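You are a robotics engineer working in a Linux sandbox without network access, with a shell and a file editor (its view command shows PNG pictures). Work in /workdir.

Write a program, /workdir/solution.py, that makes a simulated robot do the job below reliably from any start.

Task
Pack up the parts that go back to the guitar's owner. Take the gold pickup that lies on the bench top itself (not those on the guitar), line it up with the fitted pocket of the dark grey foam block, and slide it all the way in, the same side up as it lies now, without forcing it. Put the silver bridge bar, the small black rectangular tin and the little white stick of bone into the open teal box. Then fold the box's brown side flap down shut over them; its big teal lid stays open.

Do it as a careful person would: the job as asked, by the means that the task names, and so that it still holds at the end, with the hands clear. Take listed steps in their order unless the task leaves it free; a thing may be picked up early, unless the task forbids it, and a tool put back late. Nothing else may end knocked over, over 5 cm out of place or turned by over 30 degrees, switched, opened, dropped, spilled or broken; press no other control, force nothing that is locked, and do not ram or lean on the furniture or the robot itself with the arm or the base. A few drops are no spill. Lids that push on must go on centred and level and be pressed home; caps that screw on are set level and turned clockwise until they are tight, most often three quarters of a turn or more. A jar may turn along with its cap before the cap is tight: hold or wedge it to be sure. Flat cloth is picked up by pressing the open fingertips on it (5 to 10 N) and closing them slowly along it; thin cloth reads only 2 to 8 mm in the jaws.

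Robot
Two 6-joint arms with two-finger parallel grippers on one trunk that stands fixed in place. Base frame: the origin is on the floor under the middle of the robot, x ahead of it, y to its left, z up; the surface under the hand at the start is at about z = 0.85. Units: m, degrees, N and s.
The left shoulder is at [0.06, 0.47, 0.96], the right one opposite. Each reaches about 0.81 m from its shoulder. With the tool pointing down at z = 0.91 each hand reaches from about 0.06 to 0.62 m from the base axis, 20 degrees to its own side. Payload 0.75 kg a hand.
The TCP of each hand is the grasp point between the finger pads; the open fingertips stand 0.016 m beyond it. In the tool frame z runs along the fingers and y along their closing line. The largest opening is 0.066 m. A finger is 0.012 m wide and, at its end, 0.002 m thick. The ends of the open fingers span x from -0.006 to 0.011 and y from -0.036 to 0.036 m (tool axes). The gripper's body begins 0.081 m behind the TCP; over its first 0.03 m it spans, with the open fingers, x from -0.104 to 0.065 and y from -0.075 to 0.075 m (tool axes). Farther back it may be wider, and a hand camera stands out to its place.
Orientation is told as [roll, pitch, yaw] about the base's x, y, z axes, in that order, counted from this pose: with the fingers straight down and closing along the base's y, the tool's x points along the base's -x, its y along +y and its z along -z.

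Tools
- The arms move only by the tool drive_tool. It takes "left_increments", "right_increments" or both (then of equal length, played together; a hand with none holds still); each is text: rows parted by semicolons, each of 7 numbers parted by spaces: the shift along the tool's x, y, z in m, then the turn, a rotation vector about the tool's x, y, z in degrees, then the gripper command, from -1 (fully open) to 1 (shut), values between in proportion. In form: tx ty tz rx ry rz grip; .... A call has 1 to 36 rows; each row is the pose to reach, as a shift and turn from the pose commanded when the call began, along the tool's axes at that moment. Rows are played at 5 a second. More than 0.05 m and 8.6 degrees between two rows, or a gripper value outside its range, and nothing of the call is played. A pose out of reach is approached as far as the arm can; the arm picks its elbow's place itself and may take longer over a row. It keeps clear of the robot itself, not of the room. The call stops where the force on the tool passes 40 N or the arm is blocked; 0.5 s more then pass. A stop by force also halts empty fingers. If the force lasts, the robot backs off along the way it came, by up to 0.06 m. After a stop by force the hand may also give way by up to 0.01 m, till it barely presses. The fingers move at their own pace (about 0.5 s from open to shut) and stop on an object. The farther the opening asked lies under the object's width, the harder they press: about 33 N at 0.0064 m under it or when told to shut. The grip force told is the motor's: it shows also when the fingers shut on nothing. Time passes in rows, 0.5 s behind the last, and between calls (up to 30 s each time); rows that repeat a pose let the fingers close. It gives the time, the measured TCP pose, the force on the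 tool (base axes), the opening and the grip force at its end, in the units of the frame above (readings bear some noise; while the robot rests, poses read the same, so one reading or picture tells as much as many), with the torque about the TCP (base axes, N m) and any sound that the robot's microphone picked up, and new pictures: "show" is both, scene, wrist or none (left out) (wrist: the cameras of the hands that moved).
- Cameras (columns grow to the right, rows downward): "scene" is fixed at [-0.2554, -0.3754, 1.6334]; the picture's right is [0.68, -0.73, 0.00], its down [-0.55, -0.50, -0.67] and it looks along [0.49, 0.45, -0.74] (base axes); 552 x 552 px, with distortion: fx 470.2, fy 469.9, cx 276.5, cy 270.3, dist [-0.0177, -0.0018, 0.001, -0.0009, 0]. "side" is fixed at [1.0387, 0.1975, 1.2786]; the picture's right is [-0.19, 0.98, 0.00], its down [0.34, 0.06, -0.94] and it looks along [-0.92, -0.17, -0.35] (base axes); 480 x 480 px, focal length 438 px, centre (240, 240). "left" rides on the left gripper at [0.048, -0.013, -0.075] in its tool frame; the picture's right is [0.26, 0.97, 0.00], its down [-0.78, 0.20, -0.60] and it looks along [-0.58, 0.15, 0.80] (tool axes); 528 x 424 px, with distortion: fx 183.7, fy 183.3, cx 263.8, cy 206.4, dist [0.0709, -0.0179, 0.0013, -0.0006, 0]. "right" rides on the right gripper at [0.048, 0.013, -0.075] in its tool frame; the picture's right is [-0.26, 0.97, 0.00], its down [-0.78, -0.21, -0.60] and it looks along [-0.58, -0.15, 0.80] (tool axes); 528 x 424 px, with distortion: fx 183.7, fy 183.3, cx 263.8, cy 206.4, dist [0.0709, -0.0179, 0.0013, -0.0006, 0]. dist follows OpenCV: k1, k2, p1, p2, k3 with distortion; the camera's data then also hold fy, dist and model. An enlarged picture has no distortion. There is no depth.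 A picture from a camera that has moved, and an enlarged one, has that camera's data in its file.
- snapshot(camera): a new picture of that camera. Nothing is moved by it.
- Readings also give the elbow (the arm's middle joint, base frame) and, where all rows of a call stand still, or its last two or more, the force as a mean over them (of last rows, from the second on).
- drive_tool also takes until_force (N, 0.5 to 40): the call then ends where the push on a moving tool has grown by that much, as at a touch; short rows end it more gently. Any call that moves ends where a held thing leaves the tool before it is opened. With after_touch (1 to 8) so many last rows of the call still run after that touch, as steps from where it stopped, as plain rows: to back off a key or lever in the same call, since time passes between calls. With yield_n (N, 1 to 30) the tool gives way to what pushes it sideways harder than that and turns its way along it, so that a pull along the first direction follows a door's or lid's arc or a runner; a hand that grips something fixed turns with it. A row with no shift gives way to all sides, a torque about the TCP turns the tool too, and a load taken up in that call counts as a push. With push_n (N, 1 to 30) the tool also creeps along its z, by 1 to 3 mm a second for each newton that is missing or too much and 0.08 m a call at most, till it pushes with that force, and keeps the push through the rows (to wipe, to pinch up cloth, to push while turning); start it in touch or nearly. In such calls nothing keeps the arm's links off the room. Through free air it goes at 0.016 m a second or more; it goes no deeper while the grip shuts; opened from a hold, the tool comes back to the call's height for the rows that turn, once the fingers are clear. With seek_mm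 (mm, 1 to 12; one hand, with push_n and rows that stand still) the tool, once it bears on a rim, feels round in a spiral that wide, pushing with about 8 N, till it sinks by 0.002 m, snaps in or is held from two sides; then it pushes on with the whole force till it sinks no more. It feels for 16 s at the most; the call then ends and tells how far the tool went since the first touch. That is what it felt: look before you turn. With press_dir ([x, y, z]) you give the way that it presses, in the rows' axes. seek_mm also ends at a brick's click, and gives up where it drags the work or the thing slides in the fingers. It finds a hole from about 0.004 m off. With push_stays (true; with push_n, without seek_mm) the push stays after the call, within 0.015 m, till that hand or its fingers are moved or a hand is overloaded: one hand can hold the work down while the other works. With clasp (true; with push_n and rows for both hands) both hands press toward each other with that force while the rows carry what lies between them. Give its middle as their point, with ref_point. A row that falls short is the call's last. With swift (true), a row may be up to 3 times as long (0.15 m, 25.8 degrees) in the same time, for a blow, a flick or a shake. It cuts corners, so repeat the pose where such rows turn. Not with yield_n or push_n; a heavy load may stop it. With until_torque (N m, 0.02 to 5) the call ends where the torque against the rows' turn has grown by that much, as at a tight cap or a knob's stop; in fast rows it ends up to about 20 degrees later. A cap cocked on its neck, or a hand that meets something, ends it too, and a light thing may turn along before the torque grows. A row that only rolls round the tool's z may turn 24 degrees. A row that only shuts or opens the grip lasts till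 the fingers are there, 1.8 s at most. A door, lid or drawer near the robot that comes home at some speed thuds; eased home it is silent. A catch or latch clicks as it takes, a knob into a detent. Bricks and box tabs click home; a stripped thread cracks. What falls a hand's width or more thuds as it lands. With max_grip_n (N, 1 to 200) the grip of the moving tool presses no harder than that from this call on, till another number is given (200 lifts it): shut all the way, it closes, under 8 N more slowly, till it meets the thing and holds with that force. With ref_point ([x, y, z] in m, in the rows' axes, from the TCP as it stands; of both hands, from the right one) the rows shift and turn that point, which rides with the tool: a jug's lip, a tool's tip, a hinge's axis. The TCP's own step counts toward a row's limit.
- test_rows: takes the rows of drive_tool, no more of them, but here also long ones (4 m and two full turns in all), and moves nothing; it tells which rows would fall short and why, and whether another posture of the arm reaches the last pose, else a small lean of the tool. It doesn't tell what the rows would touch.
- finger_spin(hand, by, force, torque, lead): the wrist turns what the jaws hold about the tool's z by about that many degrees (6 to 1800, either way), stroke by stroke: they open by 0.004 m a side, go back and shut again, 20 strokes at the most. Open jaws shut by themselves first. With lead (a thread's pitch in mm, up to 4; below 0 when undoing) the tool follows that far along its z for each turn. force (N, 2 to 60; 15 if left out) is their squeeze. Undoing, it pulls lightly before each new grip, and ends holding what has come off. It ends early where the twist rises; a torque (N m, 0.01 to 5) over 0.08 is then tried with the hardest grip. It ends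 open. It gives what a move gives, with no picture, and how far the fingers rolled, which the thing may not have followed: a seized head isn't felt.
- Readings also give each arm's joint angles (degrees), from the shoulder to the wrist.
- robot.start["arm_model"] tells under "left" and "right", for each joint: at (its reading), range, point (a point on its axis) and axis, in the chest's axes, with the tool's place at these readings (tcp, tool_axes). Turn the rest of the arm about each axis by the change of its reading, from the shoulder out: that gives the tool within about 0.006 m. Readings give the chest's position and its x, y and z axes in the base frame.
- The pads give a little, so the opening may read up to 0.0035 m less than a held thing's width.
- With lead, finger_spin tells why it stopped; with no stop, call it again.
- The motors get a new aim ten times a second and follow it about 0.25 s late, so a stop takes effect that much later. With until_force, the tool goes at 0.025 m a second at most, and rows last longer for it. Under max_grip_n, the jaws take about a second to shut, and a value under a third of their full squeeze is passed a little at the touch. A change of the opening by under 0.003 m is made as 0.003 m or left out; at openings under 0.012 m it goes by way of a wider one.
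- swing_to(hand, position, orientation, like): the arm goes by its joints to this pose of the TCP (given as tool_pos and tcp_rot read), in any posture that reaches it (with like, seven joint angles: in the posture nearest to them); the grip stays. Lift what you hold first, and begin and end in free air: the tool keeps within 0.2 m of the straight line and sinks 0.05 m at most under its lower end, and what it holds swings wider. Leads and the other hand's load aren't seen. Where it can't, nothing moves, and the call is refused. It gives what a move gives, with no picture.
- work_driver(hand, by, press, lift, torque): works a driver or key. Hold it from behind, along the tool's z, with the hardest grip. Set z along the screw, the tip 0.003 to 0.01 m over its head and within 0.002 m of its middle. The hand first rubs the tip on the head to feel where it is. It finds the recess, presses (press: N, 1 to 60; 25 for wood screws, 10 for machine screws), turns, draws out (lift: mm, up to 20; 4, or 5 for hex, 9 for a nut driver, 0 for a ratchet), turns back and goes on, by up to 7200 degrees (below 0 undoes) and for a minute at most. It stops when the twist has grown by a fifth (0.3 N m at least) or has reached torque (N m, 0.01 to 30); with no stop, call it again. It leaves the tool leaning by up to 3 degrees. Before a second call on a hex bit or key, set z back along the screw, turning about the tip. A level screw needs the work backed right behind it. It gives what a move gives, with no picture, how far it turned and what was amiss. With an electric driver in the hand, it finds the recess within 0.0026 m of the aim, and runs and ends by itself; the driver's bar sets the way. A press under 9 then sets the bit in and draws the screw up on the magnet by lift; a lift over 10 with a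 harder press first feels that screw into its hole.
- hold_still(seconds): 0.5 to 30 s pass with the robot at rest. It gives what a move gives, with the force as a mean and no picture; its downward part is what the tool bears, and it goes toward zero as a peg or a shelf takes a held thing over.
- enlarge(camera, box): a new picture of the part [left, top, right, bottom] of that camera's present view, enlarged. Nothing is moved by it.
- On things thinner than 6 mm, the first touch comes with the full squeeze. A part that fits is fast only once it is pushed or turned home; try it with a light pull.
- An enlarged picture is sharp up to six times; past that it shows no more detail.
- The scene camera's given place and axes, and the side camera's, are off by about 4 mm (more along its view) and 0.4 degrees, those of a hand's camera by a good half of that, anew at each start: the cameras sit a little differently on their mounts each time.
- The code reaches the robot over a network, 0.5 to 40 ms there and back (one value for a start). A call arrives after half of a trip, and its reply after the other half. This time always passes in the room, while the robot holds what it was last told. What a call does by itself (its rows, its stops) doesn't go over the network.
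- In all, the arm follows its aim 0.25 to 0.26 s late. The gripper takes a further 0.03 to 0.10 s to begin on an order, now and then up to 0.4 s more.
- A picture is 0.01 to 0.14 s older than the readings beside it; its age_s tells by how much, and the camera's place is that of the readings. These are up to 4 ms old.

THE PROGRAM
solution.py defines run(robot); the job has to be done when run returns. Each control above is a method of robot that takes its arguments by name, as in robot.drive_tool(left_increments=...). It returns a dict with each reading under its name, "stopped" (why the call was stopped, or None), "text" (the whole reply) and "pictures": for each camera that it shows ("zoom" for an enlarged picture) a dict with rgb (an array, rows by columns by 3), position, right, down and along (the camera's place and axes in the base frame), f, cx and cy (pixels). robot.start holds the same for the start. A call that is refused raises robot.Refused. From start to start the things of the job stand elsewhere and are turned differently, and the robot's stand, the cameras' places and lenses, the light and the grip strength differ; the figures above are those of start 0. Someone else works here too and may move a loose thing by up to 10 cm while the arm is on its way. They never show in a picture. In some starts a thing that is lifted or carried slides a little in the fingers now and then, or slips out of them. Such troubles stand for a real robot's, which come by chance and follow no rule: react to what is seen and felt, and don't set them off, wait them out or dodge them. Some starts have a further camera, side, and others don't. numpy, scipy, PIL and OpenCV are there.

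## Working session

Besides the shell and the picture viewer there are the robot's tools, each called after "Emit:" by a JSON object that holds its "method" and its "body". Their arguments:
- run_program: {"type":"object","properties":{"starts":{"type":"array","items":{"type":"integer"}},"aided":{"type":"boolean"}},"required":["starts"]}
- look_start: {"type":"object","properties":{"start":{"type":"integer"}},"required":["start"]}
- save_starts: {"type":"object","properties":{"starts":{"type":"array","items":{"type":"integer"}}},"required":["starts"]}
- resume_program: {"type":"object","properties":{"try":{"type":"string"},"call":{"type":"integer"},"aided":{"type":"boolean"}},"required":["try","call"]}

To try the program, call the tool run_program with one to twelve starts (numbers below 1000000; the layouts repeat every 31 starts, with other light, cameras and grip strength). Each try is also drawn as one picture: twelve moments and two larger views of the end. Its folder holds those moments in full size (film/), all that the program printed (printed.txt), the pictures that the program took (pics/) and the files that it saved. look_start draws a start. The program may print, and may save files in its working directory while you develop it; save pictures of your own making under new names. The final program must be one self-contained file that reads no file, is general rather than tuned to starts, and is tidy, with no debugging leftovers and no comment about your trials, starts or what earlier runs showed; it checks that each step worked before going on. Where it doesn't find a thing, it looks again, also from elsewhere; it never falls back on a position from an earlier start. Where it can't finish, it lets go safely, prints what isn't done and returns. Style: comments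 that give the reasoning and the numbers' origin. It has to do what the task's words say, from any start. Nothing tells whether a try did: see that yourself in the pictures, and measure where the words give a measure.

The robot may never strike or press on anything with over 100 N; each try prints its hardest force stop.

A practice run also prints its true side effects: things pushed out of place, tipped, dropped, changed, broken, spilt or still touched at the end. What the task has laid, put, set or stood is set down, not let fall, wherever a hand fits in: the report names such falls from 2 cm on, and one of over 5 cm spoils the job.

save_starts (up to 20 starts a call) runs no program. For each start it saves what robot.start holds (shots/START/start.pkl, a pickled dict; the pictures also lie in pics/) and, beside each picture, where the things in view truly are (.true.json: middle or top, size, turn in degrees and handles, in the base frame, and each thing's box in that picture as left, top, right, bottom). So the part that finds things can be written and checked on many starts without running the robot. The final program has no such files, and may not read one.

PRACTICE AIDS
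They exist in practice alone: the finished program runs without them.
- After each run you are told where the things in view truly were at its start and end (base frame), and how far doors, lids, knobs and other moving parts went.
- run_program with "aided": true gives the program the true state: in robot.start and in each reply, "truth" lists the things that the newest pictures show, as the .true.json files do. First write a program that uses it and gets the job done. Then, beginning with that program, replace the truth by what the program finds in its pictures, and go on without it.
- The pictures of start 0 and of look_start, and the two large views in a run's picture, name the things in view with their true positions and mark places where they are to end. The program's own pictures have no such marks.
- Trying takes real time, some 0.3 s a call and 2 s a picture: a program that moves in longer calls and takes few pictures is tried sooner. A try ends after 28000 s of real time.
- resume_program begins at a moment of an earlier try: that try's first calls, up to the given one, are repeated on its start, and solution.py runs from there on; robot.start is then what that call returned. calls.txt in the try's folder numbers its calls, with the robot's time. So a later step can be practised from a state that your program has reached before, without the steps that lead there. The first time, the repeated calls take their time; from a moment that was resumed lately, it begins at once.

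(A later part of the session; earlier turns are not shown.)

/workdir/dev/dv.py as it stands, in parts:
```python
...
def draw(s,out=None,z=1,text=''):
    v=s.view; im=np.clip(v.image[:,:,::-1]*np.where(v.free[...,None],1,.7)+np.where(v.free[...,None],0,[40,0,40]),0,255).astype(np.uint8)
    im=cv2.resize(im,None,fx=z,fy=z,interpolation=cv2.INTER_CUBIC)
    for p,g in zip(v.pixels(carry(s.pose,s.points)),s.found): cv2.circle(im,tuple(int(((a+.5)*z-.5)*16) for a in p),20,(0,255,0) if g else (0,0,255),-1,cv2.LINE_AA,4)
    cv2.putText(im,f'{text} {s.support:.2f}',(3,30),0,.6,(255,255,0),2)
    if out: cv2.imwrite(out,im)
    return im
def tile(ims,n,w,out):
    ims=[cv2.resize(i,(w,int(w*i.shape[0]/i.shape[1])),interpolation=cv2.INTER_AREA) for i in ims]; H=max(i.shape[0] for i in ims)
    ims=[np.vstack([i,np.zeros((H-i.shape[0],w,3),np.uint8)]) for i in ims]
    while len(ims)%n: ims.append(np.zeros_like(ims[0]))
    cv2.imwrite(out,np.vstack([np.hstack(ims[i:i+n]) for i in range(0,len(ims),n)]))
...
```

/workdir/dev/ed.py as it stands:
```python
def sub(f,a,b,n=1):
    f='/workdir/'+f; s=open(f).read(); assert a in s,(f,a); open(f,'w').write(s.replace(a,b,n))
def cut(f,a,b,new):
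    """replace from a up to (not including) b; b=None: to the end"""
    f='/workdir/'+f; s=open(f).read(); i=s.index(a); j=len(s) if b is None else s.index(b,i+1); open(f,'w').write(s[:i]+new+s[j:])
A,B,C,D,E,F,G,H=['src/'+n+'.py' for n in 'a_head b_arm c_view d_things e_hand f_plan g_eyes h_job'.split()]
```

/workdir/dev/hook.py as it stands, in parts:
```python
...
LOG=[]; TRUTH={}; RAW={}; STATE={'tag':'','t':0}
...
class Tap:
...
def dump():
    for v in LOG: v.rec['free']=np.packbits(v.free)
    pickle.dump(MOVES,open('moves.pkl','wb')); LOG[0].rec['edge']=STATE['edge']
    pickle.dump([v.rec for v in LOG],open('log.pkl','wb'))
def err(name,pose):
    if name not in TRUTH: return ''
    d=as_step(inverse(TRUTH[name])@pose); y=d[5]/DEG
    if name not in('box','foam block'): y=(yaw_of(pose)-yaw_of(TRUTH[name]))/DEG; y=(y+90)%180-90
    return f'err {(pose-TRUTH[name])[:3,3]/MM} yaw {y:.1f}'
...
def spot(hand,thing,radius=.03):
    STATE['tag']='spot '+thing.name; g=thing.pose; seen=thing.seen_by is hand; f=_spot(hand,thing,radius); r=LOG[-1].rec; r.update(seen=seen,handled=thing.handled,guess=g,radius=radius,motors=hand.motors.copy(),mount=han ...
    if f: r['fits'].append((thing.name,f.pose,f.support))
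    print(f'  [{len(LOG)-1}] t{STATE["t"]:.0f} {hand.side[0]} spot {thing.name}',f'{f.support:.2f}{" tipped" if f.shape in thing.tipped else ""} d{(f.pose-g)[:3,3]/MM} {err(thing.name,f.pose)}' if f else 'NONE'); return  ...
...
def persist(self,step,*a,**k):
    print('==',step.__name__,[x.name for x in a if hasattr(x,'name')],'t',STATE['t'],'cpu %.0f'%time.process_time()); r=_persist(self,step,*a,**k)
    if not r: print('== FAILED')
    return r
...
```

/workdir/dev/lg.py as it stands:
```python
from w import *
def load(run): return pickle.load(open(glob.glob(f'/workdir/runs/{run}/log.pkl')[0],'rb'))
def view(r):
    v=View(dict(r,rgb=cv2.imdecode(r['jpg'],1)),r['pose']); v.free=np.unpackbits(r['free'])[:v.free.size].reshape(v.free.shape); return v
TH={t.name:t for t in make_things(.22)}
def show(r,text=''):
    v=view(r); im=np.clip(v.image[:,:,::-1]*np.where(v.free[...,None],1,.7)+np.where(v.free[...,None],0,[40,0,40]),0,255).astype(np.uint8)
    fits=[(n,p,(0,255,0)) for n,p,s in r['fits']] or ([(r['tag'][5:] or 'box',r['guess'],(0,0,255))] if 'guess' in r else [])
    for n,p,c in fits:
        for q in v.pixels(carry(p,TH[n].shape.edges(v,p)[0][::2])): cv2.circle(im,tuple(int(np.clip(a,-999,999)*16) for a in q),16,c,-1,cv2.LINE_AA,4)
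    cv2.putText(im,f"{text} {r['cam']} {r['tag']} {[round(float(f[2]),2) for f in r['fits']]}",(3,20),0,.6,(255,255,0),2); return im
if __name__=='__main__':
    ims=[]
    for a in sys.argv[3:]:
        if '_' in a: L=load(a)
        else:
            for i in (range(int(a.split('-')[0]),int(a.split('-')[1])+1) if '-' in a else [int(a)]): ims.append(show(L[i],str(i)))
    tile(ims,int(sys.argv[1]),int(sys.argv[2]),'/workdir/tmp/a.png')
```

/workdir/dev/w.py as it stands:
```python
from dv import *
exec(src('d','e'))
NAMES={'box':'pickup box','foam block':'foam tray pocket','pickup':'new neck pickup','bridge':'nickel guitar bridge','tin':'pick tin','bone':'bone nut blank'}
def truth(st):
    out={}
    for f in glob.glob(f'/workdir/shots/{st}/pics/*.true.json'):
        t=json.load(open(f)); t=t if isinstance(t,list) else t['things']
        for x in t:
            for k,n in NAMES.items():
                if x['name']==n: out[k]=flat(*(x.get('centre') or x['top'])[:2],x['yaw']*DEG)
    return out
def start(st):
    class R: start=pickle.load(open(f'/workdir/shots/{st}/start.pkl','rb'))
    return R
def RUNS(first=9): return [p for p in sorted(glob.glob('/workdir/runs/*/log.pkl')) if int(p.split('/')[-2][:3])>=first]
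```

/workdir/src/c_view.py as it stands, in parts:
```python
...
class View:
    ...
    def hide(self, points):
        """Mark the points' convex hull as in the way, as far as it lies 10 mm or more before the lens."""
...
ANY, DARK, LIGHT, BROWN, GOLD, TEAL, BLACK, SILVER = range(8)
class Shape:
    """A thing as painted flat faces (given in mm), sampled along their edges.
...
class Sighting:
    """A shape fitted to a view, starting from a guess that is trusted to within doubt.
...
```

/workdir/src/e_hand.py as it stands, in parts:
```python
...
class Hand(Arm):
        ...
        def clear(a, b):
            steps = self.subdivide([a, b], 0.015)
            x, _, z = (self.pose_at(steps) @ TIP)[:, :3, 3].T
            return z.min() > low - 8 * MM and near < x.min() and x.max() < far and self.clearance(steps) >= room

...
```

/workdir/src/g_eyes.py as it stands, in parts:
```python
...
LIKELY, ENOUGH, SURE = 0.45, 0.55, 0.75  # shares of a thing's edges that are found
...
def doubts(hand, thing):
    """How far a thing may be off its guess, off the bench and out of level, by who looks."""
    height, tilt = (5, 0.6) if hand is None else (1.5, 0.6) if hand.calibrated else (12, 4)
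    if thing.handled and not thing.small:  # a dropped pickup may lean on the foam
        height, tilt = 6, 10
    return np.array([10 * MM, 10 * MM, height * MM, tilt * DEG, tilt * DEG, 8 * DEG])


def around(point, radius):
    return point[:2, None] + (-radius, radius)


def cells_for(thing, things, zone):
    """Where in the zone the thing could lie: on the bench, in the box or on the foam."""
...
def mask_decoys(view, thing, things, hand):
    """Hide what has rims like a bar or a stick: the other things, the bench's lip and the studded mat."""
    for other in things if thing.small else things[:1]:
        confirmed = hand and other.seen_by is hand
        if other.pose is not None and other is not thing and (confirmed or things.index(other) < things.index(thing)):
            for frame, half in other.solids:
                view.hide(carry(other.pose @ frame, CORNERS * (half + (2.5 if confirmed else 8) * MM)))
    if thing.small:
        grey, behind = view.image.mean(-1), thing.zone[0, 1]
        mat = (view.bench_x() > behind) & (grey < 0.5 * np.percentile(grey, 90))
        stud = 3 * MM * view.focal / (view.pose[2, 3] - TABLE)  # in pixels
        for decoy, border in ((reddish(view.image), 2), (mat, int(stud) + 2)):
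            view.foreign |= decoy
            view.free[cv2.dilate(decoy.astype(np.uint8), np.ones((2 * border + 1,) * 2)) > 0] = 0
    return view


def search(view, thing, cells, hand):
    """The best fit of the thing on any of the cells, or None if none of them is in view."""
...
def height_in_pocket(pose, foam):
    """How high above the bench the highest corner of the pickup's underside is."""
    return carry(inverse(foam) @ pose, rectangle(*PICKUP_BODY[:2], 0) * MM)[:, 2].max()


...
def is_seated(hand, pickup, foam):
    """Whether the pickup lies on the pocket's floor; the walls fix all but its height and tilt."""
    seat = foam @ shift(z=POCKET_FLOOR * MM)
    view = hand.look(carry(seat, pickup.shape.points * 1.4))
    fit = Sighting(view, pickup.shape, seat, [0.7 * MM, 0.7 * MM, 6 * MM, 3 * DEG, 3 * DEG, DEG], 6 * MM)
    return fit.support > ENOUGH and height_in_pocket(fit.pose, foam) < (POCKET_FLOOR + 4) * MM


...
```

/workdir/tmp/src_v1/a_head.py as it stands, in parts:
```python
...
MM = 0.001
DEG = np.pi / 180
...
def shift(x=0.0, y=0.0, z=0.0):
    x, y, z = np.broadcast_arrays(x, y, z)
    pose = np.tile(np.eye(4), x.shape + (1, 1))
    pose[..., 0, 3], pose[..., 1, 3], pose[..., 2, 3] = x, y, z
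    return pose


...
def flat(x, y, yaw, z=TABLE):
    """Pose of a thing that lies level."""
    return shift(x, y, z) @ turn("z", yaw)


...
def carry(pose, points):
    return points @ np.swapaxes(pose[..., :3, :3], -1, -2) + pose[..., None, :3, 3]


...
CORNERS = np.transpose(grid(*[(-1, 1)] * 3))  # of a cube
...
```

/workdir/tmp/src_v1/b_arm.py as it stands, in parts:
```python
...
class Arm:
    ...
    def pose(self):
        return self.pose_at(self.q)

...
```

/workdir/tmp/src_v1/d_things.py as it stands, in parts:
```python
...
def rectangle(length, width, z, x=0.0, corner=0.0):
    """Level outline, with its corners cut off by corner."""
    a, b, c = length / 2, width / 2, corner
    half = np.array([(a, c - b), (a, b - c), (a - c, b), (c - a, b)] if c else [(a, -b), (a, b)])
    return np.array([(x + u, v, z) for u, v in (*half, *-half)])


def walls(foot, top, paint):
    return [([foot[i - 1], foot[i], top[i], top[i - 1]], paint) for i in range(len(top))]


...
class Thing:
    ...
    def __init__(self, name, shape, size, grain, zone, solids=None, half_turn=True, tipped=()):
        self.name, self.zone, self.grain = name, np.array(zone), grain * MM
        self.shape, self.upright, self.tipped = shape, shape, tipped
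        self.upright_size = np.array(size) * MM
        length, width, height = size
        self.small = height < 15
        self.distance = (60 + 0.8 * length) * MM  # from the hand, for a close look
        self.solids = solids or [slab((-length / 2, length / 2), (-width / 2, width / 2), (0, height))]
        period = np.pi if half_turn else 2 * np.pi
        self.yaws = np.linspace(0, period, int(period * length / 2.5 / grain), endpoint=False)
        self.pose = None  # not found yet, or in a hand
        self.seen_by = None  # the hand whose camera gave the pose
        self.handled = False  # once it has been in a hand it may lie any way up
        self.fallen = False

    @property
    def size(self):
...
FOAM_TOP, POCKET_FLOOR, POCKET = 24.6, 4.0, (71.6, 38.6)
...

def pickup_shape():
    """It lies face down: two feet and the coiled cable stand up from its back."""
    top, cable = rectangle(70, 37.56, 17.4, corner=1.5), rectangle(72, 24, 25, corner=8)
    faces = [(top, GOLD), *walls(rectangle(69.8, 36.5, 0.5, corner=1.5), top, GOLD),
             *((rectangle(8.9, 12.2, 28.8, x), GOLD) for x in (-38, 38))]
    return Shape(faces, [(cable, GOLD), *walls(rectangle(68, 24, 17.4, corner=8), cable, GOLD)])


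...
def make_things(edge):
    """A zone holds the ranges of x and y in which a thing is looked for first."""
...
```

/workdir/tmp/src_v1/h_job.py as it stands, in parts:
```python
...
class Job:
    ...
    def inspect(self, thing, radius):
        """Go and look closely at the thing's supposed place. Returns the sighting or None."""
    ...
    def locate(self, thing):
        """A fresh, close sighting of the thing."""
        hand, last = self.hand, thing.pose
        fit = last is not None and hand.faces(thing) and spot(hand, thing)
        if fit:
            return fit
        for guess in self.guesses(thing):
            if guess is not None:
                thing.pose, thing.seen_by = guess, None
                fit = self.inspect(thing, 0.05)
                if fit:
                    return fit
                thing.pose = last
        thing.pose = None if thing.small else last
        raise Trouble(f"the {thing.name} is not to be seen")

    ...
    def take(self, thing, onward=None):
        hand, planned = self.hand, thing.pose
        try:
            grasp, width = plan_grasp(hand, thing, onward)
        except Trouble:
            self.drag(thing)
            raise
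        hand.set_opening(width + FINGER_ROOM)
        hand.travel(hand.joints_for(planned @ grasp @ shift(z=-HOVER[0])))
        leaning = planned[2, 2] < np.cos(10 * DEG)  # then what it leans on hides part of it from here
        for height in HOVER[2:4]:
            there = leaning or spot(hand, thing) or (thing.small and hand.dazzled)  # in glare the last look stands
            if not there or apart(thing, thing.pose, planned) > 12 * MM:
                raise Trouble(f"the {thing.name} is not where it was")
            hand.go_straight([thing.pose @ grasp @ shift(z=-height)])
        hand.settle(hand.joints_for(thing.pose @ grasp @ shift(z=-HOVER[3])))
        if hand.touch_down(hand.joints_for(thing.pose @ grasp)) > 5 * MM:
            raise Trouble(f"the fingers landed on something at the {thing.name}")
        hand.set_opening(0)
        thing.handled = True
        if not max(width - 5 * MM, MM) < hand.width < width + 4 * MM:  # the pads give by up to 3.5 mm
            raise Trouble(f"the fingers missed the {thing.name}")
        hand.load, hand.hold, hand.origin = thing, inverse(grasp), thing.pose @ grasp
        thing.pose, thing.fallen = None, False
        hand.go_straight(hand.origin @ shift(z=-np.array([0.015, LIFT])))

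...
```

View /workdir/tmp/a.png

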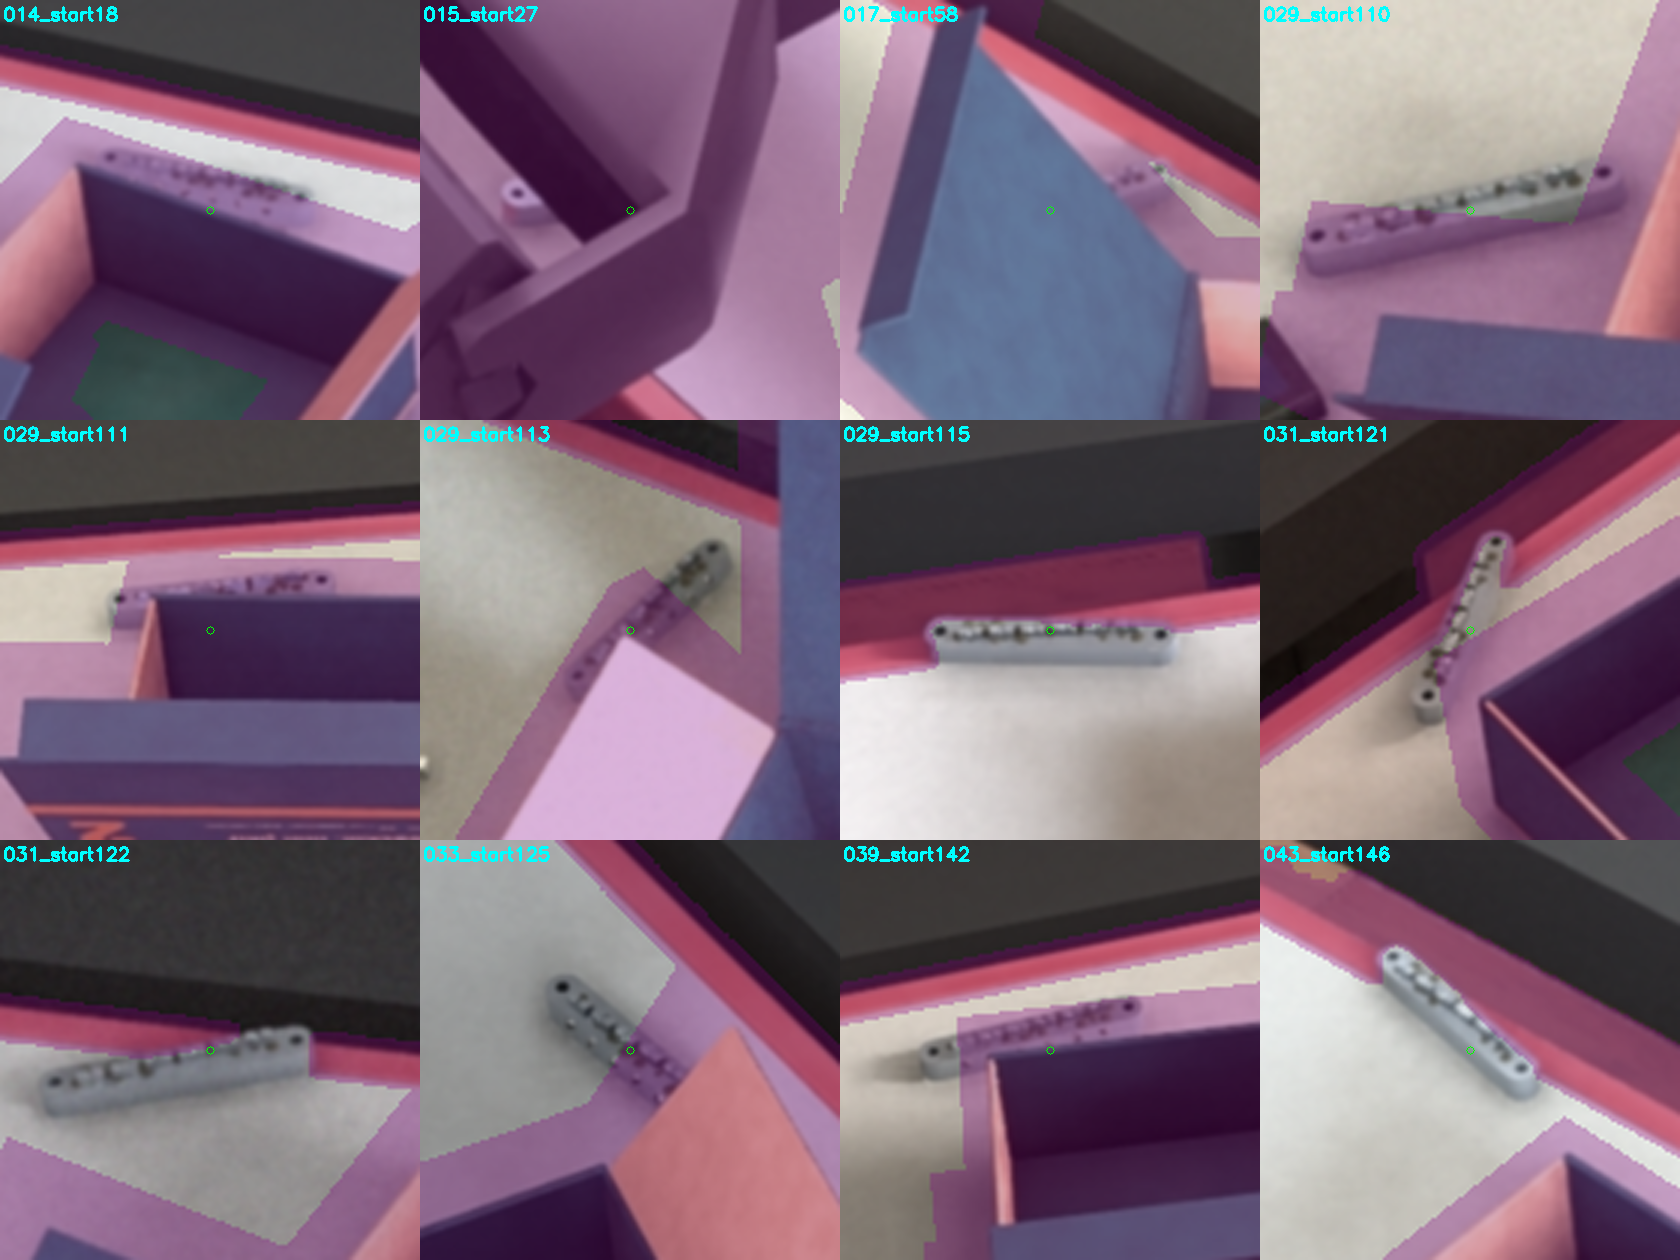

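```bash
cd /workdir/dev && python3 - <<'E'
from ed import *
sub(G,'''            view.foreign |= decoy
''','''            view.foreign |= decoy & (hand is not None)  # from afar, a true fit may stray onto them
''')
sub(D,'''def pickup_shape():
    """It lies face down: two feet and the coiled cable stand up from its back."""
    top, cable = rectangle(70, 37.56, 17.4, corner=1.5), rectangle(72, 24, 25, corner=8)
    faces = [(top, GOLD), *walls(rectangle(69.8, 36.5, 0.5, corner=1.5), top, GOLD),
             *((rectangle(8.9, 12.2, 28.8, x), GOLD) for x in (-38, 38))]
    return Shape(faces, [(cable, GOLD), *walls(rectangle(68, 24, 17.4, corner=8), cable, GOLD)])
''','''def pickup_shape(paint=GOLD):
    """It lies face down: two feet and the coiled cable stand up from its back."""
    top, cable = rectangle(70, 37.56, 17.4, corner=1.5), rectangle(72, 24, 25, corner=8)
    faces = [(top, paint), *walls(rectangle(69.8, 36.5, 0.5, corner=1.5), top, paint),
             *((rectangle(8.9, 12.2, 28.8, x), paint) for x in (-38, 38))]
    return Shape(faces, [(cable, paint), *walls(rectangle(68, 24, 17.4, corner=8), cable, paint)])
''')
sub(G,'''    fit = Sighting(view, pickup.shape, seat, [0.7 * MM, 0.7 * MM, 6 * MM, 3 * DEG, 3 * DEG, DEG], 6 * MM)
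    return fit.support > ENOUGH and height_in_pocket(fit.pose, foam) < (POCKET_FLOOR + 4) * MM
''','''    # Under a colour cast the pocket's rim can pass for a change to gold. Then brightness
    # still tells the pickup from the black gap round it, but needs more evidence.
    for paint, needed in ((GOLD, ENOUGH), (LIGHT, SURE)):
        fit = Sighting(view, pickup_shape(paint), seat, [0.7 * MM, 0.7 * MM, 6 * MM, 3 * DEG, 3 * DEG, DEG], 6 * MM)
        if fit.support > needed and height_in_pocket(fit.pose, foam) < (POCKET_FLOOR + 4) * MM:
            return True
    return False
''')
E
cat > /workdir/dev/negrun.py <<'E'


# ---- look-alike test
HIDE=set()
_md=mask_decoys
def mask_decoys(view,thing,things,hand):
    view=_md(view,thing,things,hand)
    if thing.name in HIDE and thing.name in TRUTH:
        T=TRUTH[thing.name].copy(); T[:2,3]+=STATE.get('off',0)*(hand is not None)
        view.hide(carry(T@shift(z=.005),CORNERS*(thing.size/2+(.014,.014,.004))))
    return view
def run(robot):
    job=Job(Tap(robot)); STATE['edge']=job.box.zone[0,0]+.01
    try:
        job.persist(job.wake); job.persist(job.survey); job.persist(job.prepare,job.right,job.box,4,tries=2)
        STATE['off']=(job.box.pose-TRUTH['box'])[:2,3]
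        for part in job.parts:
            HIDE.add(part.name); keep=part.pose; part.pose=None
            try: f=job.locate(part); print('NEG ACCEPTED',part.name,len(LOG)-1,f.support,err(part.name,f.pose))
            except Trouble as t: print('NEG fine',t)
            HIDE.clear(); part.pose,part.seen_by=TRUTH[part.name],None
            job.persist(job.prepare,job.right,part,3,tries=2)
    except Exception: traceback.print_exc(file=__import__('sys').stdout)
    finally: dump(); print((' '*70+'\n')*36)
E
cd /workdir && cat dev/mk.sh && dev/mk.sh dev/hook.py dev/negrun.py && cat dev/s2.sh
```

```text
#!/bin/sh
cd /workdir; cat src/*.py "$@" > solution.py; python3 -c "import ast;ast.parse(open('solution.py').read())"
#!/bin/sh
for d in /workdir/runs/$1_*; do echo "#### $d"; grep -E "Trouble|STOPPED|FAILED|Traceback|Error|NONE|worst ([4-9]|[0-9][0-9])|truth box lid|truth pick|seated False" $d/printed.txt | grep -v "^Trouble: the .* was stopped" | cut -c1-${2:-110} | head -${3:-20}; done
```

Emit:
{"method": "run_program", "body": {"starts": [146,27,110,113,125,122], "aided": true}}

```text
start 146: the program ran to its end; ended at 296 s after 141 calls; force stops 0; side effects: none; picture: runs/044_start146/film.png
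truly, at the start (base frame, m): new neck pickup middle [0.348, 0.414, 0.865], turned -114.0 degrees; foam tray pocket top [0.337, 0.206, 0.854], turned -30.0 degrees; nickel guitar bridge middle [0.277, -0.128, 0.857], turned -102.0 degrees; pickup box top [0.406, 0.039, 0.853], turned -93.0 degrees; pick tin middle [0.473, -0.268, 0.854], turned 13.0 degrees; bone nut blank middle [0.362, -0.261, 0.854], turned -154.0 degrees; box flap middle [0.41, 0.122, 0.932], turned to 126.0 degrees (shut 0.0, open 170.0); foam tray middle [0.338, 0.21, 0.862], turned -30.0 degrees; pickup box middle [0.406, 0.039, 0.878], turned -93.0 degrees; box lid middle [0.508, 0.034, 0.974], turned to 118.2 degrees (shut 0.0, open 175.0); pick tin lid middle [0.473, -0.269, 0.86], turned to -0.0 degrees (shut 0.0, open 120.0); gold control knob middle [0.552, -0.015, 0.857], turned -90.0 degrees; guitar pick middle [0.546, -0.2, 0.851], turned -80.0 degrees; guitar pick middle [0.546, -0.271, 0.851], turned 40.0 degrees; gold control knob middle [0.548, 0.222, 0.857], turned -90.0 degrees; gold control knob middle [0.57, 0.26, 0.857], turned -90.0 degrees
truly, at the end (base frame, m): new neck pickup middle [0.348, 0.414, 0.865], turned -114.0 degrees; foam tray pocket top [0.337, 0.206, 0.854], turned -30.0 degrees; nickel guitar bridge middle [0.277, -0.128, 0.857], turned -102.0 degrees; pickup box top [0.406, 0.039, 0.853], turned -93.0 degrees; pick tin middle [0.473, -0.268, 0.854], turned 13.0 degrees; bone nut blank middle [0.362, -0.261, 0.854], turned -154.0 degrees; box flap middle [0.41, 0.122, 0.932], turned to 126.0 degrees (shut 0.0, open 170.0); pick tin lid middle [0.473, -0.269, 0.86], turned to -0.0 degrees (shut 0.0, open 120.0); guitar pick middle [0.546, -0.271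, 0.851], turned 40.0 degrees; guitar pick middle [0.546, -0.2, 0.851], turned -80.0 degrees; pickup box middle [0.406, 0.039, 0.878], turned -93.0 degrees; gold control knob middle [0.552, -0.015, 0.857], turned -90.0 degrees; box lid middle [0.508, 0.034, 0.974], turned to 118.2 degrees (shut 0.0, open 175.0); soldering block middle [0.57, -0.435, 0.859], turned -90.0 degrees; guitar pick middle [0.642, -0.33, 0.853], turned 110.0 degrees; alcohol pad dish middle [0.665, -0.24, 0.858], turned -90.0 degrees
truly, parts that move: box flap turns from 0 (shut) to 170 (open) degrees: 126 at the start, 126 to 126 on the way, 126 at the end; box lid turns from 0 (shut) to 175 (open) degrees: 118.2 at the start, 118.2 to 118.2 on the way, 118.2 at the end; pick tin lid turns from 0 (shut) to 120 (open) degrees: -0 at the start, -0 to -0 on the way, -0 at the end; vibrato arm turns from 0 (shut) to 130 (open) degrees: 0 at the start, 0 to 0 on the way, 0 at the end

start 27: the program ran to its end; ended at 362 s after 155 calls; force stops 0; side effects: none; picture: runs/044_start27/film.png
truly, at the start (base frame, m): new neck pickup middle [0.25, 0.276, 0.865], turned -172.0 degrees; foam tray pocket top [0.346, 0.132, 0.854], turned -16.0 degrees; nickel guitar bridge middle [0.268, -0.243, 0.857], turned -26.0 degrees; pickup box top [0.311, -0.065, 0.853], turned -147.0 degrees; pick tin middle [0.436, -0.332, 0.854], turned 83.0 degrees; bone nut blank middle [0.392, -0.388, 0.854], turned 83.0 degrees; box flap middle [0.381, -0.02, 0.932], turned to 126.0 degrees (shut 0.0, open 170.0); box lid middle [0.367, -0.151, 0.974], turned to 118.2 degrees (shut 0.0, open 175.0); pickup box middle [0.311, -0.065, 0.878], turned -147.0 degrees; foam tray middle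 [0.346, 0.136, 0.862], turned -16.0 degrees; pick tin lid middle [0.437, -0.332, 0.86], turned to -0.0 degrees (shut 0.0, open 120.0); guitar pick middle [0.496, -0.25, 0.851], turned -80.0 degrees; guitar pick middle [0.496, -0.321, 0.851], turned 40.0 degrees; gold control knob middle [0.502, -0.065, 0.857], turned -90.0 degrees; gold control knob middle [0.498, 0.172, 0.857], turned -90.0 degrees; alcohol pad dish middle [0.615, -0.29, 0.858], turned -90.0 degrees
truly, at the end (base frame, m): new neck pickup middle [0.25, 0.276, 0.865], turned -172.0 degrees; foam tray pocket top [0.346, 0.132, 0.854], turned -16.0 degrees; nickel guitar bridge middle [0.268, -0.243, 0.857], turned -26.0 degrees; pickup box top [0.311, -0.065, 0.853], turned -147.0 degrees; pick tin middle [0.436, -0.332, 0.854], turned 83.0 degrees; bone nut blank middle [0.392, -0.388, 0.854], turned 83.0 degrees; box flap middle [0.381, -0.02, 0.932], turned to 126.0 degrees (shut 0.0, open 170.0); pick tin lid middle [0.437, -0.332, 0.86], turned to -0.0 degrees (shut 0.0, open 120.0); guitar pick middle [0.496, -0.321, 0.851], turned 40.0 degrees; guitar pick middle [0.496, -0.25, 0.851], turned -80.0 degrees; soldering block middle [0.52, -0.485, 0.859], turned -90.0 degrees; box lid middle [0.367, -0.151, 0.974], turned to 118.2 degrees (shut 0.0, open 175.0); guitar pick middle [0.592, -0.379, 0.853], turned 110.0 degrees; alcohol pad dish middle [0.615, -0.29, 0.858], turned -90.0 degrees; guitar pick middle [0.65, -0.397, 0.853], turned -15.0 degrees; pickup box middle [0.311, -0.065, 0.878], turned -147.0 degrees
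truly, parts that move: box flap turns from 0 (shut) to 170 (open) degrees: 126 at the start, 126 to 126 on the way, 126 at the end; box lid turns from 0 (shut) to 175 (open) degrees: 118.2 at the start, 118.2 to 118.2 on the way, 118.2 at the end; pick tin lid turns from 0 (shut) to 120 (open) degrees: -0 at the start, -0 to -0 on the way, -0 at the end; neck tone pot shaft turns from 0 (shut) to 300 (open) degrees: 95 at the start, 95 to 95 on the way, 95 at the end; vibrato arm turns from 0 (shut) to 130 (open) degrees: 0 at the start, 0 to 0 on the way, 0 at the end; bridge tone pot shaft turns from 0 (shut) to 300 (open) degrees: 205 at the start, 205 to 205 on the way, 205 at the end; vibrato rocker turns from -2 (shut) to 12 (open) degrees: -0 at the start, -0 to -0 on the way, -0 at the end

start 110: the program ran to its end; ended at 300 s after 137 calls; force stops 0; side effects: none; picture: runs/044_start110/film.png
truly, at the start (base frame, m): new neck pickup middle [0.455, 0.395, 0.865], turned -90.0 degrees; foam tray pocket top [0.427, 0.187, 0.854], turned 50.0 degrees; nickel guitar bridge middle [0.412, -0.152, 0.857], turned -66.0 degrees; pickup box top [0.467, -0.02, 0.853], turned -90.0 degrees; pick tin middle [0.481, -0.193, 0.854], turned -44.0 degrees; bone nut blank middle [0.415, -0.26, 0.854], turned -1.0 degrees; box flap middle [0.466, 0.063, 0.932], turned to 126.0 degrees (shut 0.0, open 170.0); pick tin lid middle [0.481, -0.193, 0.86], turned to -0.0 degrees (shut 0.0, open 120.0); foam tray middle [0.424, 0.188, 0.862], turned 50.0 degrees; pickup box middle [0.467, -0.02, 0.878], turned -90.0 degrees; box lid middle [0.569, -0.02, 0.974], turned to 118.2 degrees (shut 0.0, open 175.0); guitar pick middle [0.546, -0.2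, 0.851], turned -80.0 degrees; guitar pick middle [0.546, -0.271, 0.851], turned 40.0 degrees; gold control knob middle [0.552, -0.015, 0.857], turned -90.0 degrees; gold control knob middle [0.548, 0.222, 0.857], turned -90.0 degrees; gold control knob middle [0.57, 0.26, 0.857], turned -90.0 degrees
truly, at the end (base frame, m): new neck pickup middle [0.455, 0.395, 0.865], turned -90.0 degrees; foam tray pocket top [0.427, 0.187, 0.854], turned 50.0 degrees; nickel guitar bridge middle [0.412, -0.152, 0.857], turned -66.0 degrees; pickup box top [0.467, -0.02, 0.853], turned -90.0 degrees; pick tin middle [0.481, -0.193, 0.854], turned -44.0 degrees; bone nut blank middle [0.415, -0.26, 0.854], turned -1.0 degrees; box flap middle [0.466, 0.063, 0.932], turned to 126.0 degrees (shut 0.0, open 170.0); pick tin lid middle [0.481, -0.193, 0.86], turned to -0.0 degrees (shut 0.0, open 120.0); guitar pick middle [0.546, -0.271, 0.851], turned 40.0 degrees; guitar pick middle [0.546, -0.2, 0.851], turned -80.0 degrees; pickup box middle [0.467, -0.02, 0.878], turned -90.0 degrees; box lid middle [0.569, -0.02, 0.974], turned to 118.2 degrees (shut 0.0, open 175.0); guitar pick middle [0.642, -0.329, 0.853], turned 110.0 degrees; alcohol pad dish middle [0.665, -0.24, 0.858], turned -90.0 degrees; gold control knob middle [0.552, -0.015, 0.857], turned -90.0 degrees; soldering block middle [0.57, -0.435, 0.859], turned -90.0 degrees
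truly, parts that move: box flap turns from 0 (shut) to 170 (open) degrees: 126 at the start, 126 to 126 on the way, 126 at the end; pick tin lid turns from 0 (shut) to 120 (open) degrees: -0 at the start, -0 to -0 on the way, -0 at the end; box lid turns from 0 (shut) to 175 (open) degrees: 118.2 at the start, 118.2 to 118.2 on the way, 118.2 at the end; vibrato arm turns from 0 (shut) to 130 (open) degrees: 0 at the start, 0 to 0 on the way, 0 at the end

start 113: the program ran to its end; ended at 321 s after 152 calls; force stops 0; side effects: none; picture: runs/044_start113/film.png
truly, at the start (base frame, m): new neck pickup middle [0.41, 0.394, 0.865], turned 157.0 degrees; foam tray pocket top [0.301, 0.063, 0.854], turned -173.0 degrees; nickel guitar bridge middle [0.289, -0.317, 0.857], turned 178.0 degrees; pickup box top [0.39, -0.123, 0.853], turned 105.0 degrees; pick tin middle [0.448, -0.309, 0.854], turned -167.0 degrees; bone nut blank middle [0.392, -0.361, 0.854], turned 118.0 degrees; box flap middle [0.412, -0.203, 0.932], turned to 126.0 degrees (shut 0.0, open 170.0); box lid middle [0.291, -0.15, 0.974], turned to 118.2 degrees (shut 0.0, open 175.0); gold guitar bridge middle [0.505, 0.695, 0.857], turned -76.0 degrees; oil pad tin middle [0.53, 0.56, 0.856], turned -90.0 degrees; felt polishing block middle [0.525, 0.465, 0.864], turned -114.0 degrees; mixing cup middle [0.51, 0.79, 0.867], turned -90.0 degrees; lid middle [0.57, 0.88, 1.043], turned -90.0 degrees; felt oil dauber middle [0.51, 0.38, 0.877], turned -55.0 degrees; pickup box middle [0.39, -0.123, 0.878], turned 105.0 degrees; water bottle middle [0.57, 0.88, 0.949], turned -90.0 degrees
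truly, at the end (base frame, m): new neck pickup middle [0.41, 0.394, 0.865], turned 157.0 degrees; foam tray pocket top [0.301, 0.063, 0.854], turned -173.0 degrees; nickel guitar bridge middle [0.289, -0.317, 0.857], turned 178.0 degrees; pickup box top [0.39, -0.123, 0.853], turned 105.0 degrees; pick tin middle [0.448, -0.309, 0.854], turned -167.0 degrees; bone nut blank middle [0.392, -0.361, 0.854], turned 118.0 degrees; box flap middle [0.412, -0.203, 0.932], turned to 126.0 degrees (shut 0.0, open 170.0); pick tin lid middle [0.448, -0.309, 0.86], turned to -0.0 degrees (shut 0.0, open 120.0); guitar pick middle [0.496, -0.371, 0.851], turned 40.0 degrees; guitar pick middle [0.496, -0.3, 0.851], turned -80.0 degrees; box lid middle [0.291, -0.15, 0.974], turned to 118.2 degrees (shut 0.0, open 175.0); pickup box middle [0.39, -0.123, 0.878], turned 105.0 degrees; alcohol pad dish middle [0.615, -0.34, 0.858], turned -90.0 degrees; guitar pick middle [0.592, -0.43, 0.853], turned 110.0 degrees; gold control knob middle [0.502, -0.115, 0.857], turned -90.0 degrees; soldering block middle [0.52, -0.535, 0.859], turned -90.0 degrees
truly, parts that move: box flap turns from 0 (shut) to 170 (open) degrees: 126 at the start, 126 to 126 on the way, 126 at the end; box lid turns from 0 (shut) to 175 (open) degrees: 118.2 at the start, 118.2 to 118.2 on the way, 118.2 at the end; scale key slides from 0 (shut) to 2 (open) mm: -0 at the start, -0 to -0 on the way, -0 at the end; meter key slides from 0 (shut) to 2 (open) mm: -0 at the start, -0 to -0 on the way, -0 at the end; pick tin lid turns from 0 (shut) to 120 (open) degrees: -0 at the start, -0 to -0 on the way, -0 at the end; vibrato arm turns from 0 (shut) to 130 (open) degrees: 0 at the start, 0 to 0 on the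 way, 0 at the end; vibrato rocker turns from -2 (shut) to 12 (open) degrees: -0 at the start, -0 to -0 on the way, -0 at the end

start 125: the program ran to its end; ended at 296 s after 137 calls; force stops 0; side effects: none; picture: runs/044_start125/film.png
truly, at the start (base frame, m): new neck pickup middle [0.298, 0.399, 0.865], turned 63.0 degrees; foam tray pocket top [0.338, 0.171, 0.854], turned -145.0 degrees; nickel guitar bridge middle [0.262, -0.156, 0.857], turned 96.0 degrees; pickup box top [0.391, -0.04, 0.853], turned -12.0 degrees; pick tin middle [0.402, -0.279, 0.854], turned -133.0 degrees; bone nut blank middle [0.342, -0.334, 0.854], turned -139.0 degrees; box flap middle [0.31, -0.023, 0.932], turned to 126.0 degrees (shut 0.0, open 170.0); box lid middle [0.413, 0.061, 0.974], turned to 118.2 degrees (shut 0.0, open 175.0); foam tray middle [0.341, 0.169, 0.862], turned -145.0 degrees; pickup box middle [0.391, -0.04, 0.878], turned -12.0 degrees; gold control knob middle [0.498, 0.172, 0.857], turned -90.0 degrees; pick tin lid middle [0.402, -0.279, 0.86], turned to -0.0 degrees (shut 0.0, open 120.0); gold control knob middle [0.502, -0.065, 0.857], turned -90.0 degrees; gold control knob middle [0.52, 0.21, 0.857], turned -90.0 degrees; guitar pick middle [0.496, -0.25, 0.851], turned -80.0 degrees; gold control knob middle [0.535, 0.28, 0.857], turned -90.0 degrees
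truly, at the end (base frame, m): new neck pickup middle [0.298, 0.399, 0.865], turned 63.0 degrees; foam tray pocket top [0.338, 0.171, 0.854], turned -145.0 degrees; nickel guitar bridge middle [0.262, -0.156, 0.857], turned 96.0 degrees; pick tin middle [0.402, -0.279, 0.854], turned -133.0 degrees; bone nut blank middle [0.342, -0.334, 0.854], turned -139.0 degrees; box flap middle [0.31, -0.023, 0.932], turned to 126.0 degrees (shut 0.0, open 170.0); pick tin lid middle [0.402, -0.279, 0.86], turned to -0.0 degrees (shut 0.0, open 120.0); guitar pick middle [0.496, -0.321, 0.851], turned 40.0 degrees; guitar pick middle [0.496, -0.25, 0.851], turned -80.0 degrees; soldering block middle [0.52, -0.485, 0.859], turned -90.0 degrees; pickup box middle [0.391, -0.04, 0.878], turned -12.0 degrees; guitar pick middle [0.592, -0.379, 0.853], turned 110.0 degrees; alcohol pad dish middle [0.615, -0.29, 0.858], turned -90.0 degrees; gold control knob middle [0.502, -0.065, 0.857], turned -90.0 degrees; guitar pick middle [0.65, -0.397, 0.853], turned -15.0 degrees; felt oil dauber middle [0.51, 0.43, 0.877], turned -55.0 degrees
truly, parts that move: box flap turns from 0 (shut) to 170 (open) degrees: 126 at the start, 126 to 126 on the way, 126 at the end; box lid turns from 0 (shut) to 175 (open) degrees: 118.2 at the start, 118.2 to 118.2 on the way, 118.2 at the end; pick tin lid turns from 0 (shut) to 120 (open) degrees: -0 at the start, -0 to -0 on the way, -0 at the end; neck tone pot shaft turns from 0 (shut) to 300 (open) degrees: 95 at the start, 95 to 95 on the way, 95 at the end; vibrato arm turns from 0 (shut) to 130 (open) degrees: 0 at the start, 0 to 0 on the way, 0 at the end

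start 122: the program ran to its end; ended at 408 s after 183 calls; force stops 0; side effects: none; picture: runs/044_start122/film.png
truly, at the start (base frame, m): new neck pickup middle [0.244, 0.343, 0.865], turned -127.0 degrees; foam tray pocket top [0.313, 0.165, 0.854], turned 91.0 degrees; nickel guitar bridge middle [0.236, -0.184, 0.857], turned -67.0 degrees; pickup box top [0.351, -0.029, 0.853], turned -107.0 degrees; pick tin middle [0.393, -0.155, 0.854], turned 178.0 degrees; bone nut blank middle [0.278, -0.378, 0.854], turned -109.0 degrees; box flap middle [0.374, 0.05, 0.932], turned to 126.0 degrees (shut 0.0, open 170.0); foam tray middle [0.309, 0.164, 0.862], turned 91.0 degrees; box lid middle [0.449, -0.058, 0.974], turned to 118.2 degrees (shut 0.0, open 175.0); pickup box middle [0.351, -0.029, 0.878], turned -107.0 degrees; pick tin lid middle [0.393, -0.154, 0.86], turned to -0.0 degrees (shut 0.0, open 120.0); gold control knob middle [0.498, 0.172, 0.857], turned -90.0 degrees; gold control knob middle [0.52, 0.21, 0.857], turned -90.0 degrees; gold control knob middle [0.502, -0.065, 0.857], turned -90.0 degrees; guitar pick middle [0.496, -0.25, 0.851], turned -80.0 degrees; gold control knob middle [0.535, 0.28, 0.857], turned -90.0 degrees
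truly, at the end (base frame, m): new neck pickup middle [0.244, 0.343, 0.865], turned -127.0 degrees; foam tray pocket top [0.313, 0.165, 0.854], turned 91.0 degrees; nickel guitar bridge middle [0.236, -0.184, 0.857], turned -67.0 degrees; pickup box top [0.351, -0.029, 0.853], turned -107.0 degrees; pick tin middle [0.393, -0.155, 0.854], turned 178.0 degrees; bone nut blank middle [0.345, -0.315, 0.854], turned -106.0 degrees; box flap middle [0.374, 0.05, 0.932], turned to 126.0 degrees (shut 0.0, open 170.0); guitar pick middle [0.496, -0.321, 0.851], turned 40.0 degrees; guitar pick middle [0.496, -0.25, 0.851], turned -80.0 degrees; pick tin lid middle [0.393, -0.154, 0.86], turned to -0.0 degrees (shut 0.0, open 120.0); soldering block middle [0.52, -0.485, 0.859], turned -90.0 degrees; guitar pick middle [0.592, -0.379, 0.853], turned 110.0 degrees; alcohol pad dish middle [0.615, -0.29, 0.858], turned -90.0 degrees; box lid middle [0.449, -0.058, 0.974], turned to 118.2 degrees (shut 0.0, open 175.0); pickup box middle [0.351, -0.029, 0.878], turned -107.0 degrees; guitar pick middle [0.65, -0.397, 0.853], turned -15.0 degrees
truly, parts that move: box flap turns from 0 (shut) to 170 (open) degrees: 126 at the start, 126 to 126 on the way, 126 at the end; box lid turns from 0 (shut) to 175 (open) degrees: 118.2 at the start, 118.2 to 118.2 on the way, 118.2 at the end; pick tin lid turns from 0 (shut) to 120 (open) degrees: -0 at the start, -0 to -0 on the way, -0 at the end; neck tone pot shaft turns from 0 (shut) to 300 (open) degrees: 95 at the start, 95 to 95 on the way, 95 at the end; vibrato arm turns from 0 (shut) to 130 (open) degrees: 0 at the start, 0 to 0 on the way, 0 at the end; vibrato rocker turns from -2 (shut) to 12 (open) degrees: -0 at the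 start, -0 to -0 on the way, -0 at the end
```

```bash
cd /workdir && for d in runs/044_*; do echo "## $d"; grep -E "NEG|Trouble|Traceback|Error|FAILED" $d/printed.txt | cut -c1-130; done
```

```text
## runs/044_start110
NEG fine the bridge is not to be seen
NEG fine the tin is not to be seen
NEG fine the bone is not to be seen
## runs/044_start113
NEG fine the bridge is not to be seen
NEG fine the tin is not to be seen
NEG fine the bone is not to be seen
## runs/044_start122
NEG fine the bridge is not to be seen
NEG fine the tin is not to be seen
NEG fine the bone is not to be seen
## runs/044_start125
NEG fine the bridge is not to be seen
NEG fine the tin is not to be seen
NEG fine the bone is not to be seen
## runs/044_start146
NEG fine the bridge is not to be seen
NEG fine the tin is not to be seen
NEG fine the bone is not to be seen
## runs/044_start27
NEG fine the bridge is not to be seen
NEG fine the tin is not to be seen
NEG fine the bone is not to be seen
```

```bash
cd /workdir && cat > dev/q8.py <<'E'
from lg import *
exec(src('g'))
ims=[];rows=[]
for p in RUNS(44):
    L=pickle.load(open(p,'rb')); edge=L[0]['edge']
    for i,r in enumerate(L):
        n=r['tag'][5:]
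        if not r['tag'].startswith('spot') or n not in('bridge','tin','bone') or r['fits']: continue
        things=make_things(edge); t={t.name:t for t in things}[n]; t.pose=r['guess']
        class H: calibrated=r['calibrated']
        v=mask_decoys(view(r),t,things,H)
        f=Sighting(v,t.shape,t.pose,doubts(H,t),1.5*t.grain); o=search(v,t,cells_for(t,things,around(t.pose[:,3],r['radius'])),H)
        if o and o.support>f.support: f=o
        rows.append((f.support,p.split('/')[-2],i,n,draw(f,text=f'{p.split("/")[-2]} {i} {n}')))
rows.sort(key=lambda r:-r[0]); print(len(rows),[round(r[0],2) for r in rows[:20]])
tile([r[-1] for r in rows[:8]],4,420,'tmp/a.png')
E
OMP_NUM_THREADS=1 python3 dev/q8.py
```

```text
58 [np.float64(0.51), np.float64(0.49), np.float64(0.49), np.float64(0.49), np.float64(0.46), np.float64(0.45), np.float64(0.45), np.float64(0.44), np.float64(0.44), np.float64(0.44), np.float64(0.43), np.float64(0.43), np.float64(0.42), np.float64(0.42), np.float64(0.41), np.float64(0.41), np.float64(0.4), np.float64(0.38), np.float64(0.38), np.float64(0.38)]
```

View /workdir/tmp/a.png

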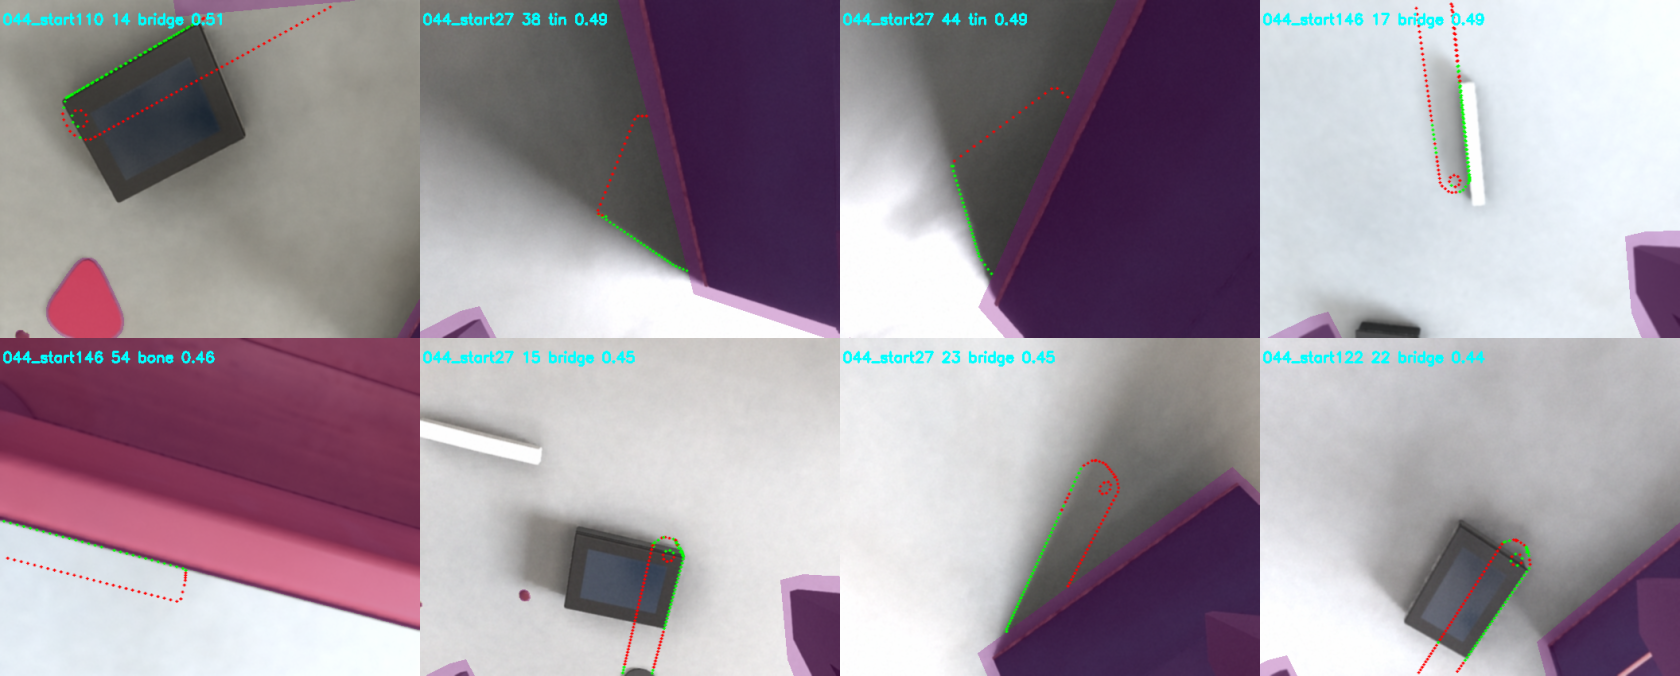

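```bash
cd /workdir/dev && python3 - <<'E'
from ed import *
sub(D,'''        self.fallen = False
''','''        self.fallen = False
        self.misses = 0  # grasps in a row that have failed
''')
sub(H,'''        hand, last = self.hand, thing.pose
        fit = last is not None and hand.faces(thing) and spot(hand, thing)
        if fit:
            return fit
''','''        hand, last, needed = self.hand, thing.pose, ENOUGH
        if thing.small and thing.misses >= 2:  # that may have been a look-alike: search once for a sure sighting
            needed, thing.misses = SURE, 0
        fit = last is not None and hand.faces(thing) and spot(hand, thing)
        if fit and fit.support >= needed:
            return fit
''')
sub(H,'''                fit = self.inspect(thing, 0.05)
                if fit:
                    return fit
                thing.pose = last
        thing.pose = None if thing.small else last
''','''                fit = self.inspect(thing, 0.05)
                if fit and fit.support >= needed:
                    return fit
                thing.pose = last
        thing.pose = None if thing.small and needed == ENOUGH else last
''')
sub(H,'''        hand, planned = self.hand, thing.pose
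        try:
            grasp, width''','''        hand, planned = self.hand, thing.pose
        thing.misses += 1
        try:
            grasp, width''')
sub(H,'''        thing.pose, thing.fallen = None, False
''','''        thing.pose, thing.fallen, thing.misses = None, False, 0
''')
E
cd /workdir && cat > dev/fool.py <<'E'


# ---- test of the safety net: switch the other fixes off
_md=mask_decoys
def mask_decoys(view,thing,things,hand):
    view=_md(view,thing,things,hand); view.foreign[:]=False
    if hand is None and thing.name=='bridge': view.hide(carry(TRUTH['bridge'],CORNERS*.05))
    return view
_sv=Job.survey
def survey(self):
    _sv(self); self.parts[0].pose=flat(.545,-.43,-90*DEG)
Job.survey=survey
E
dev/mk.sh dev/hook.py dev/fool.py
```

```text
(no output)
```

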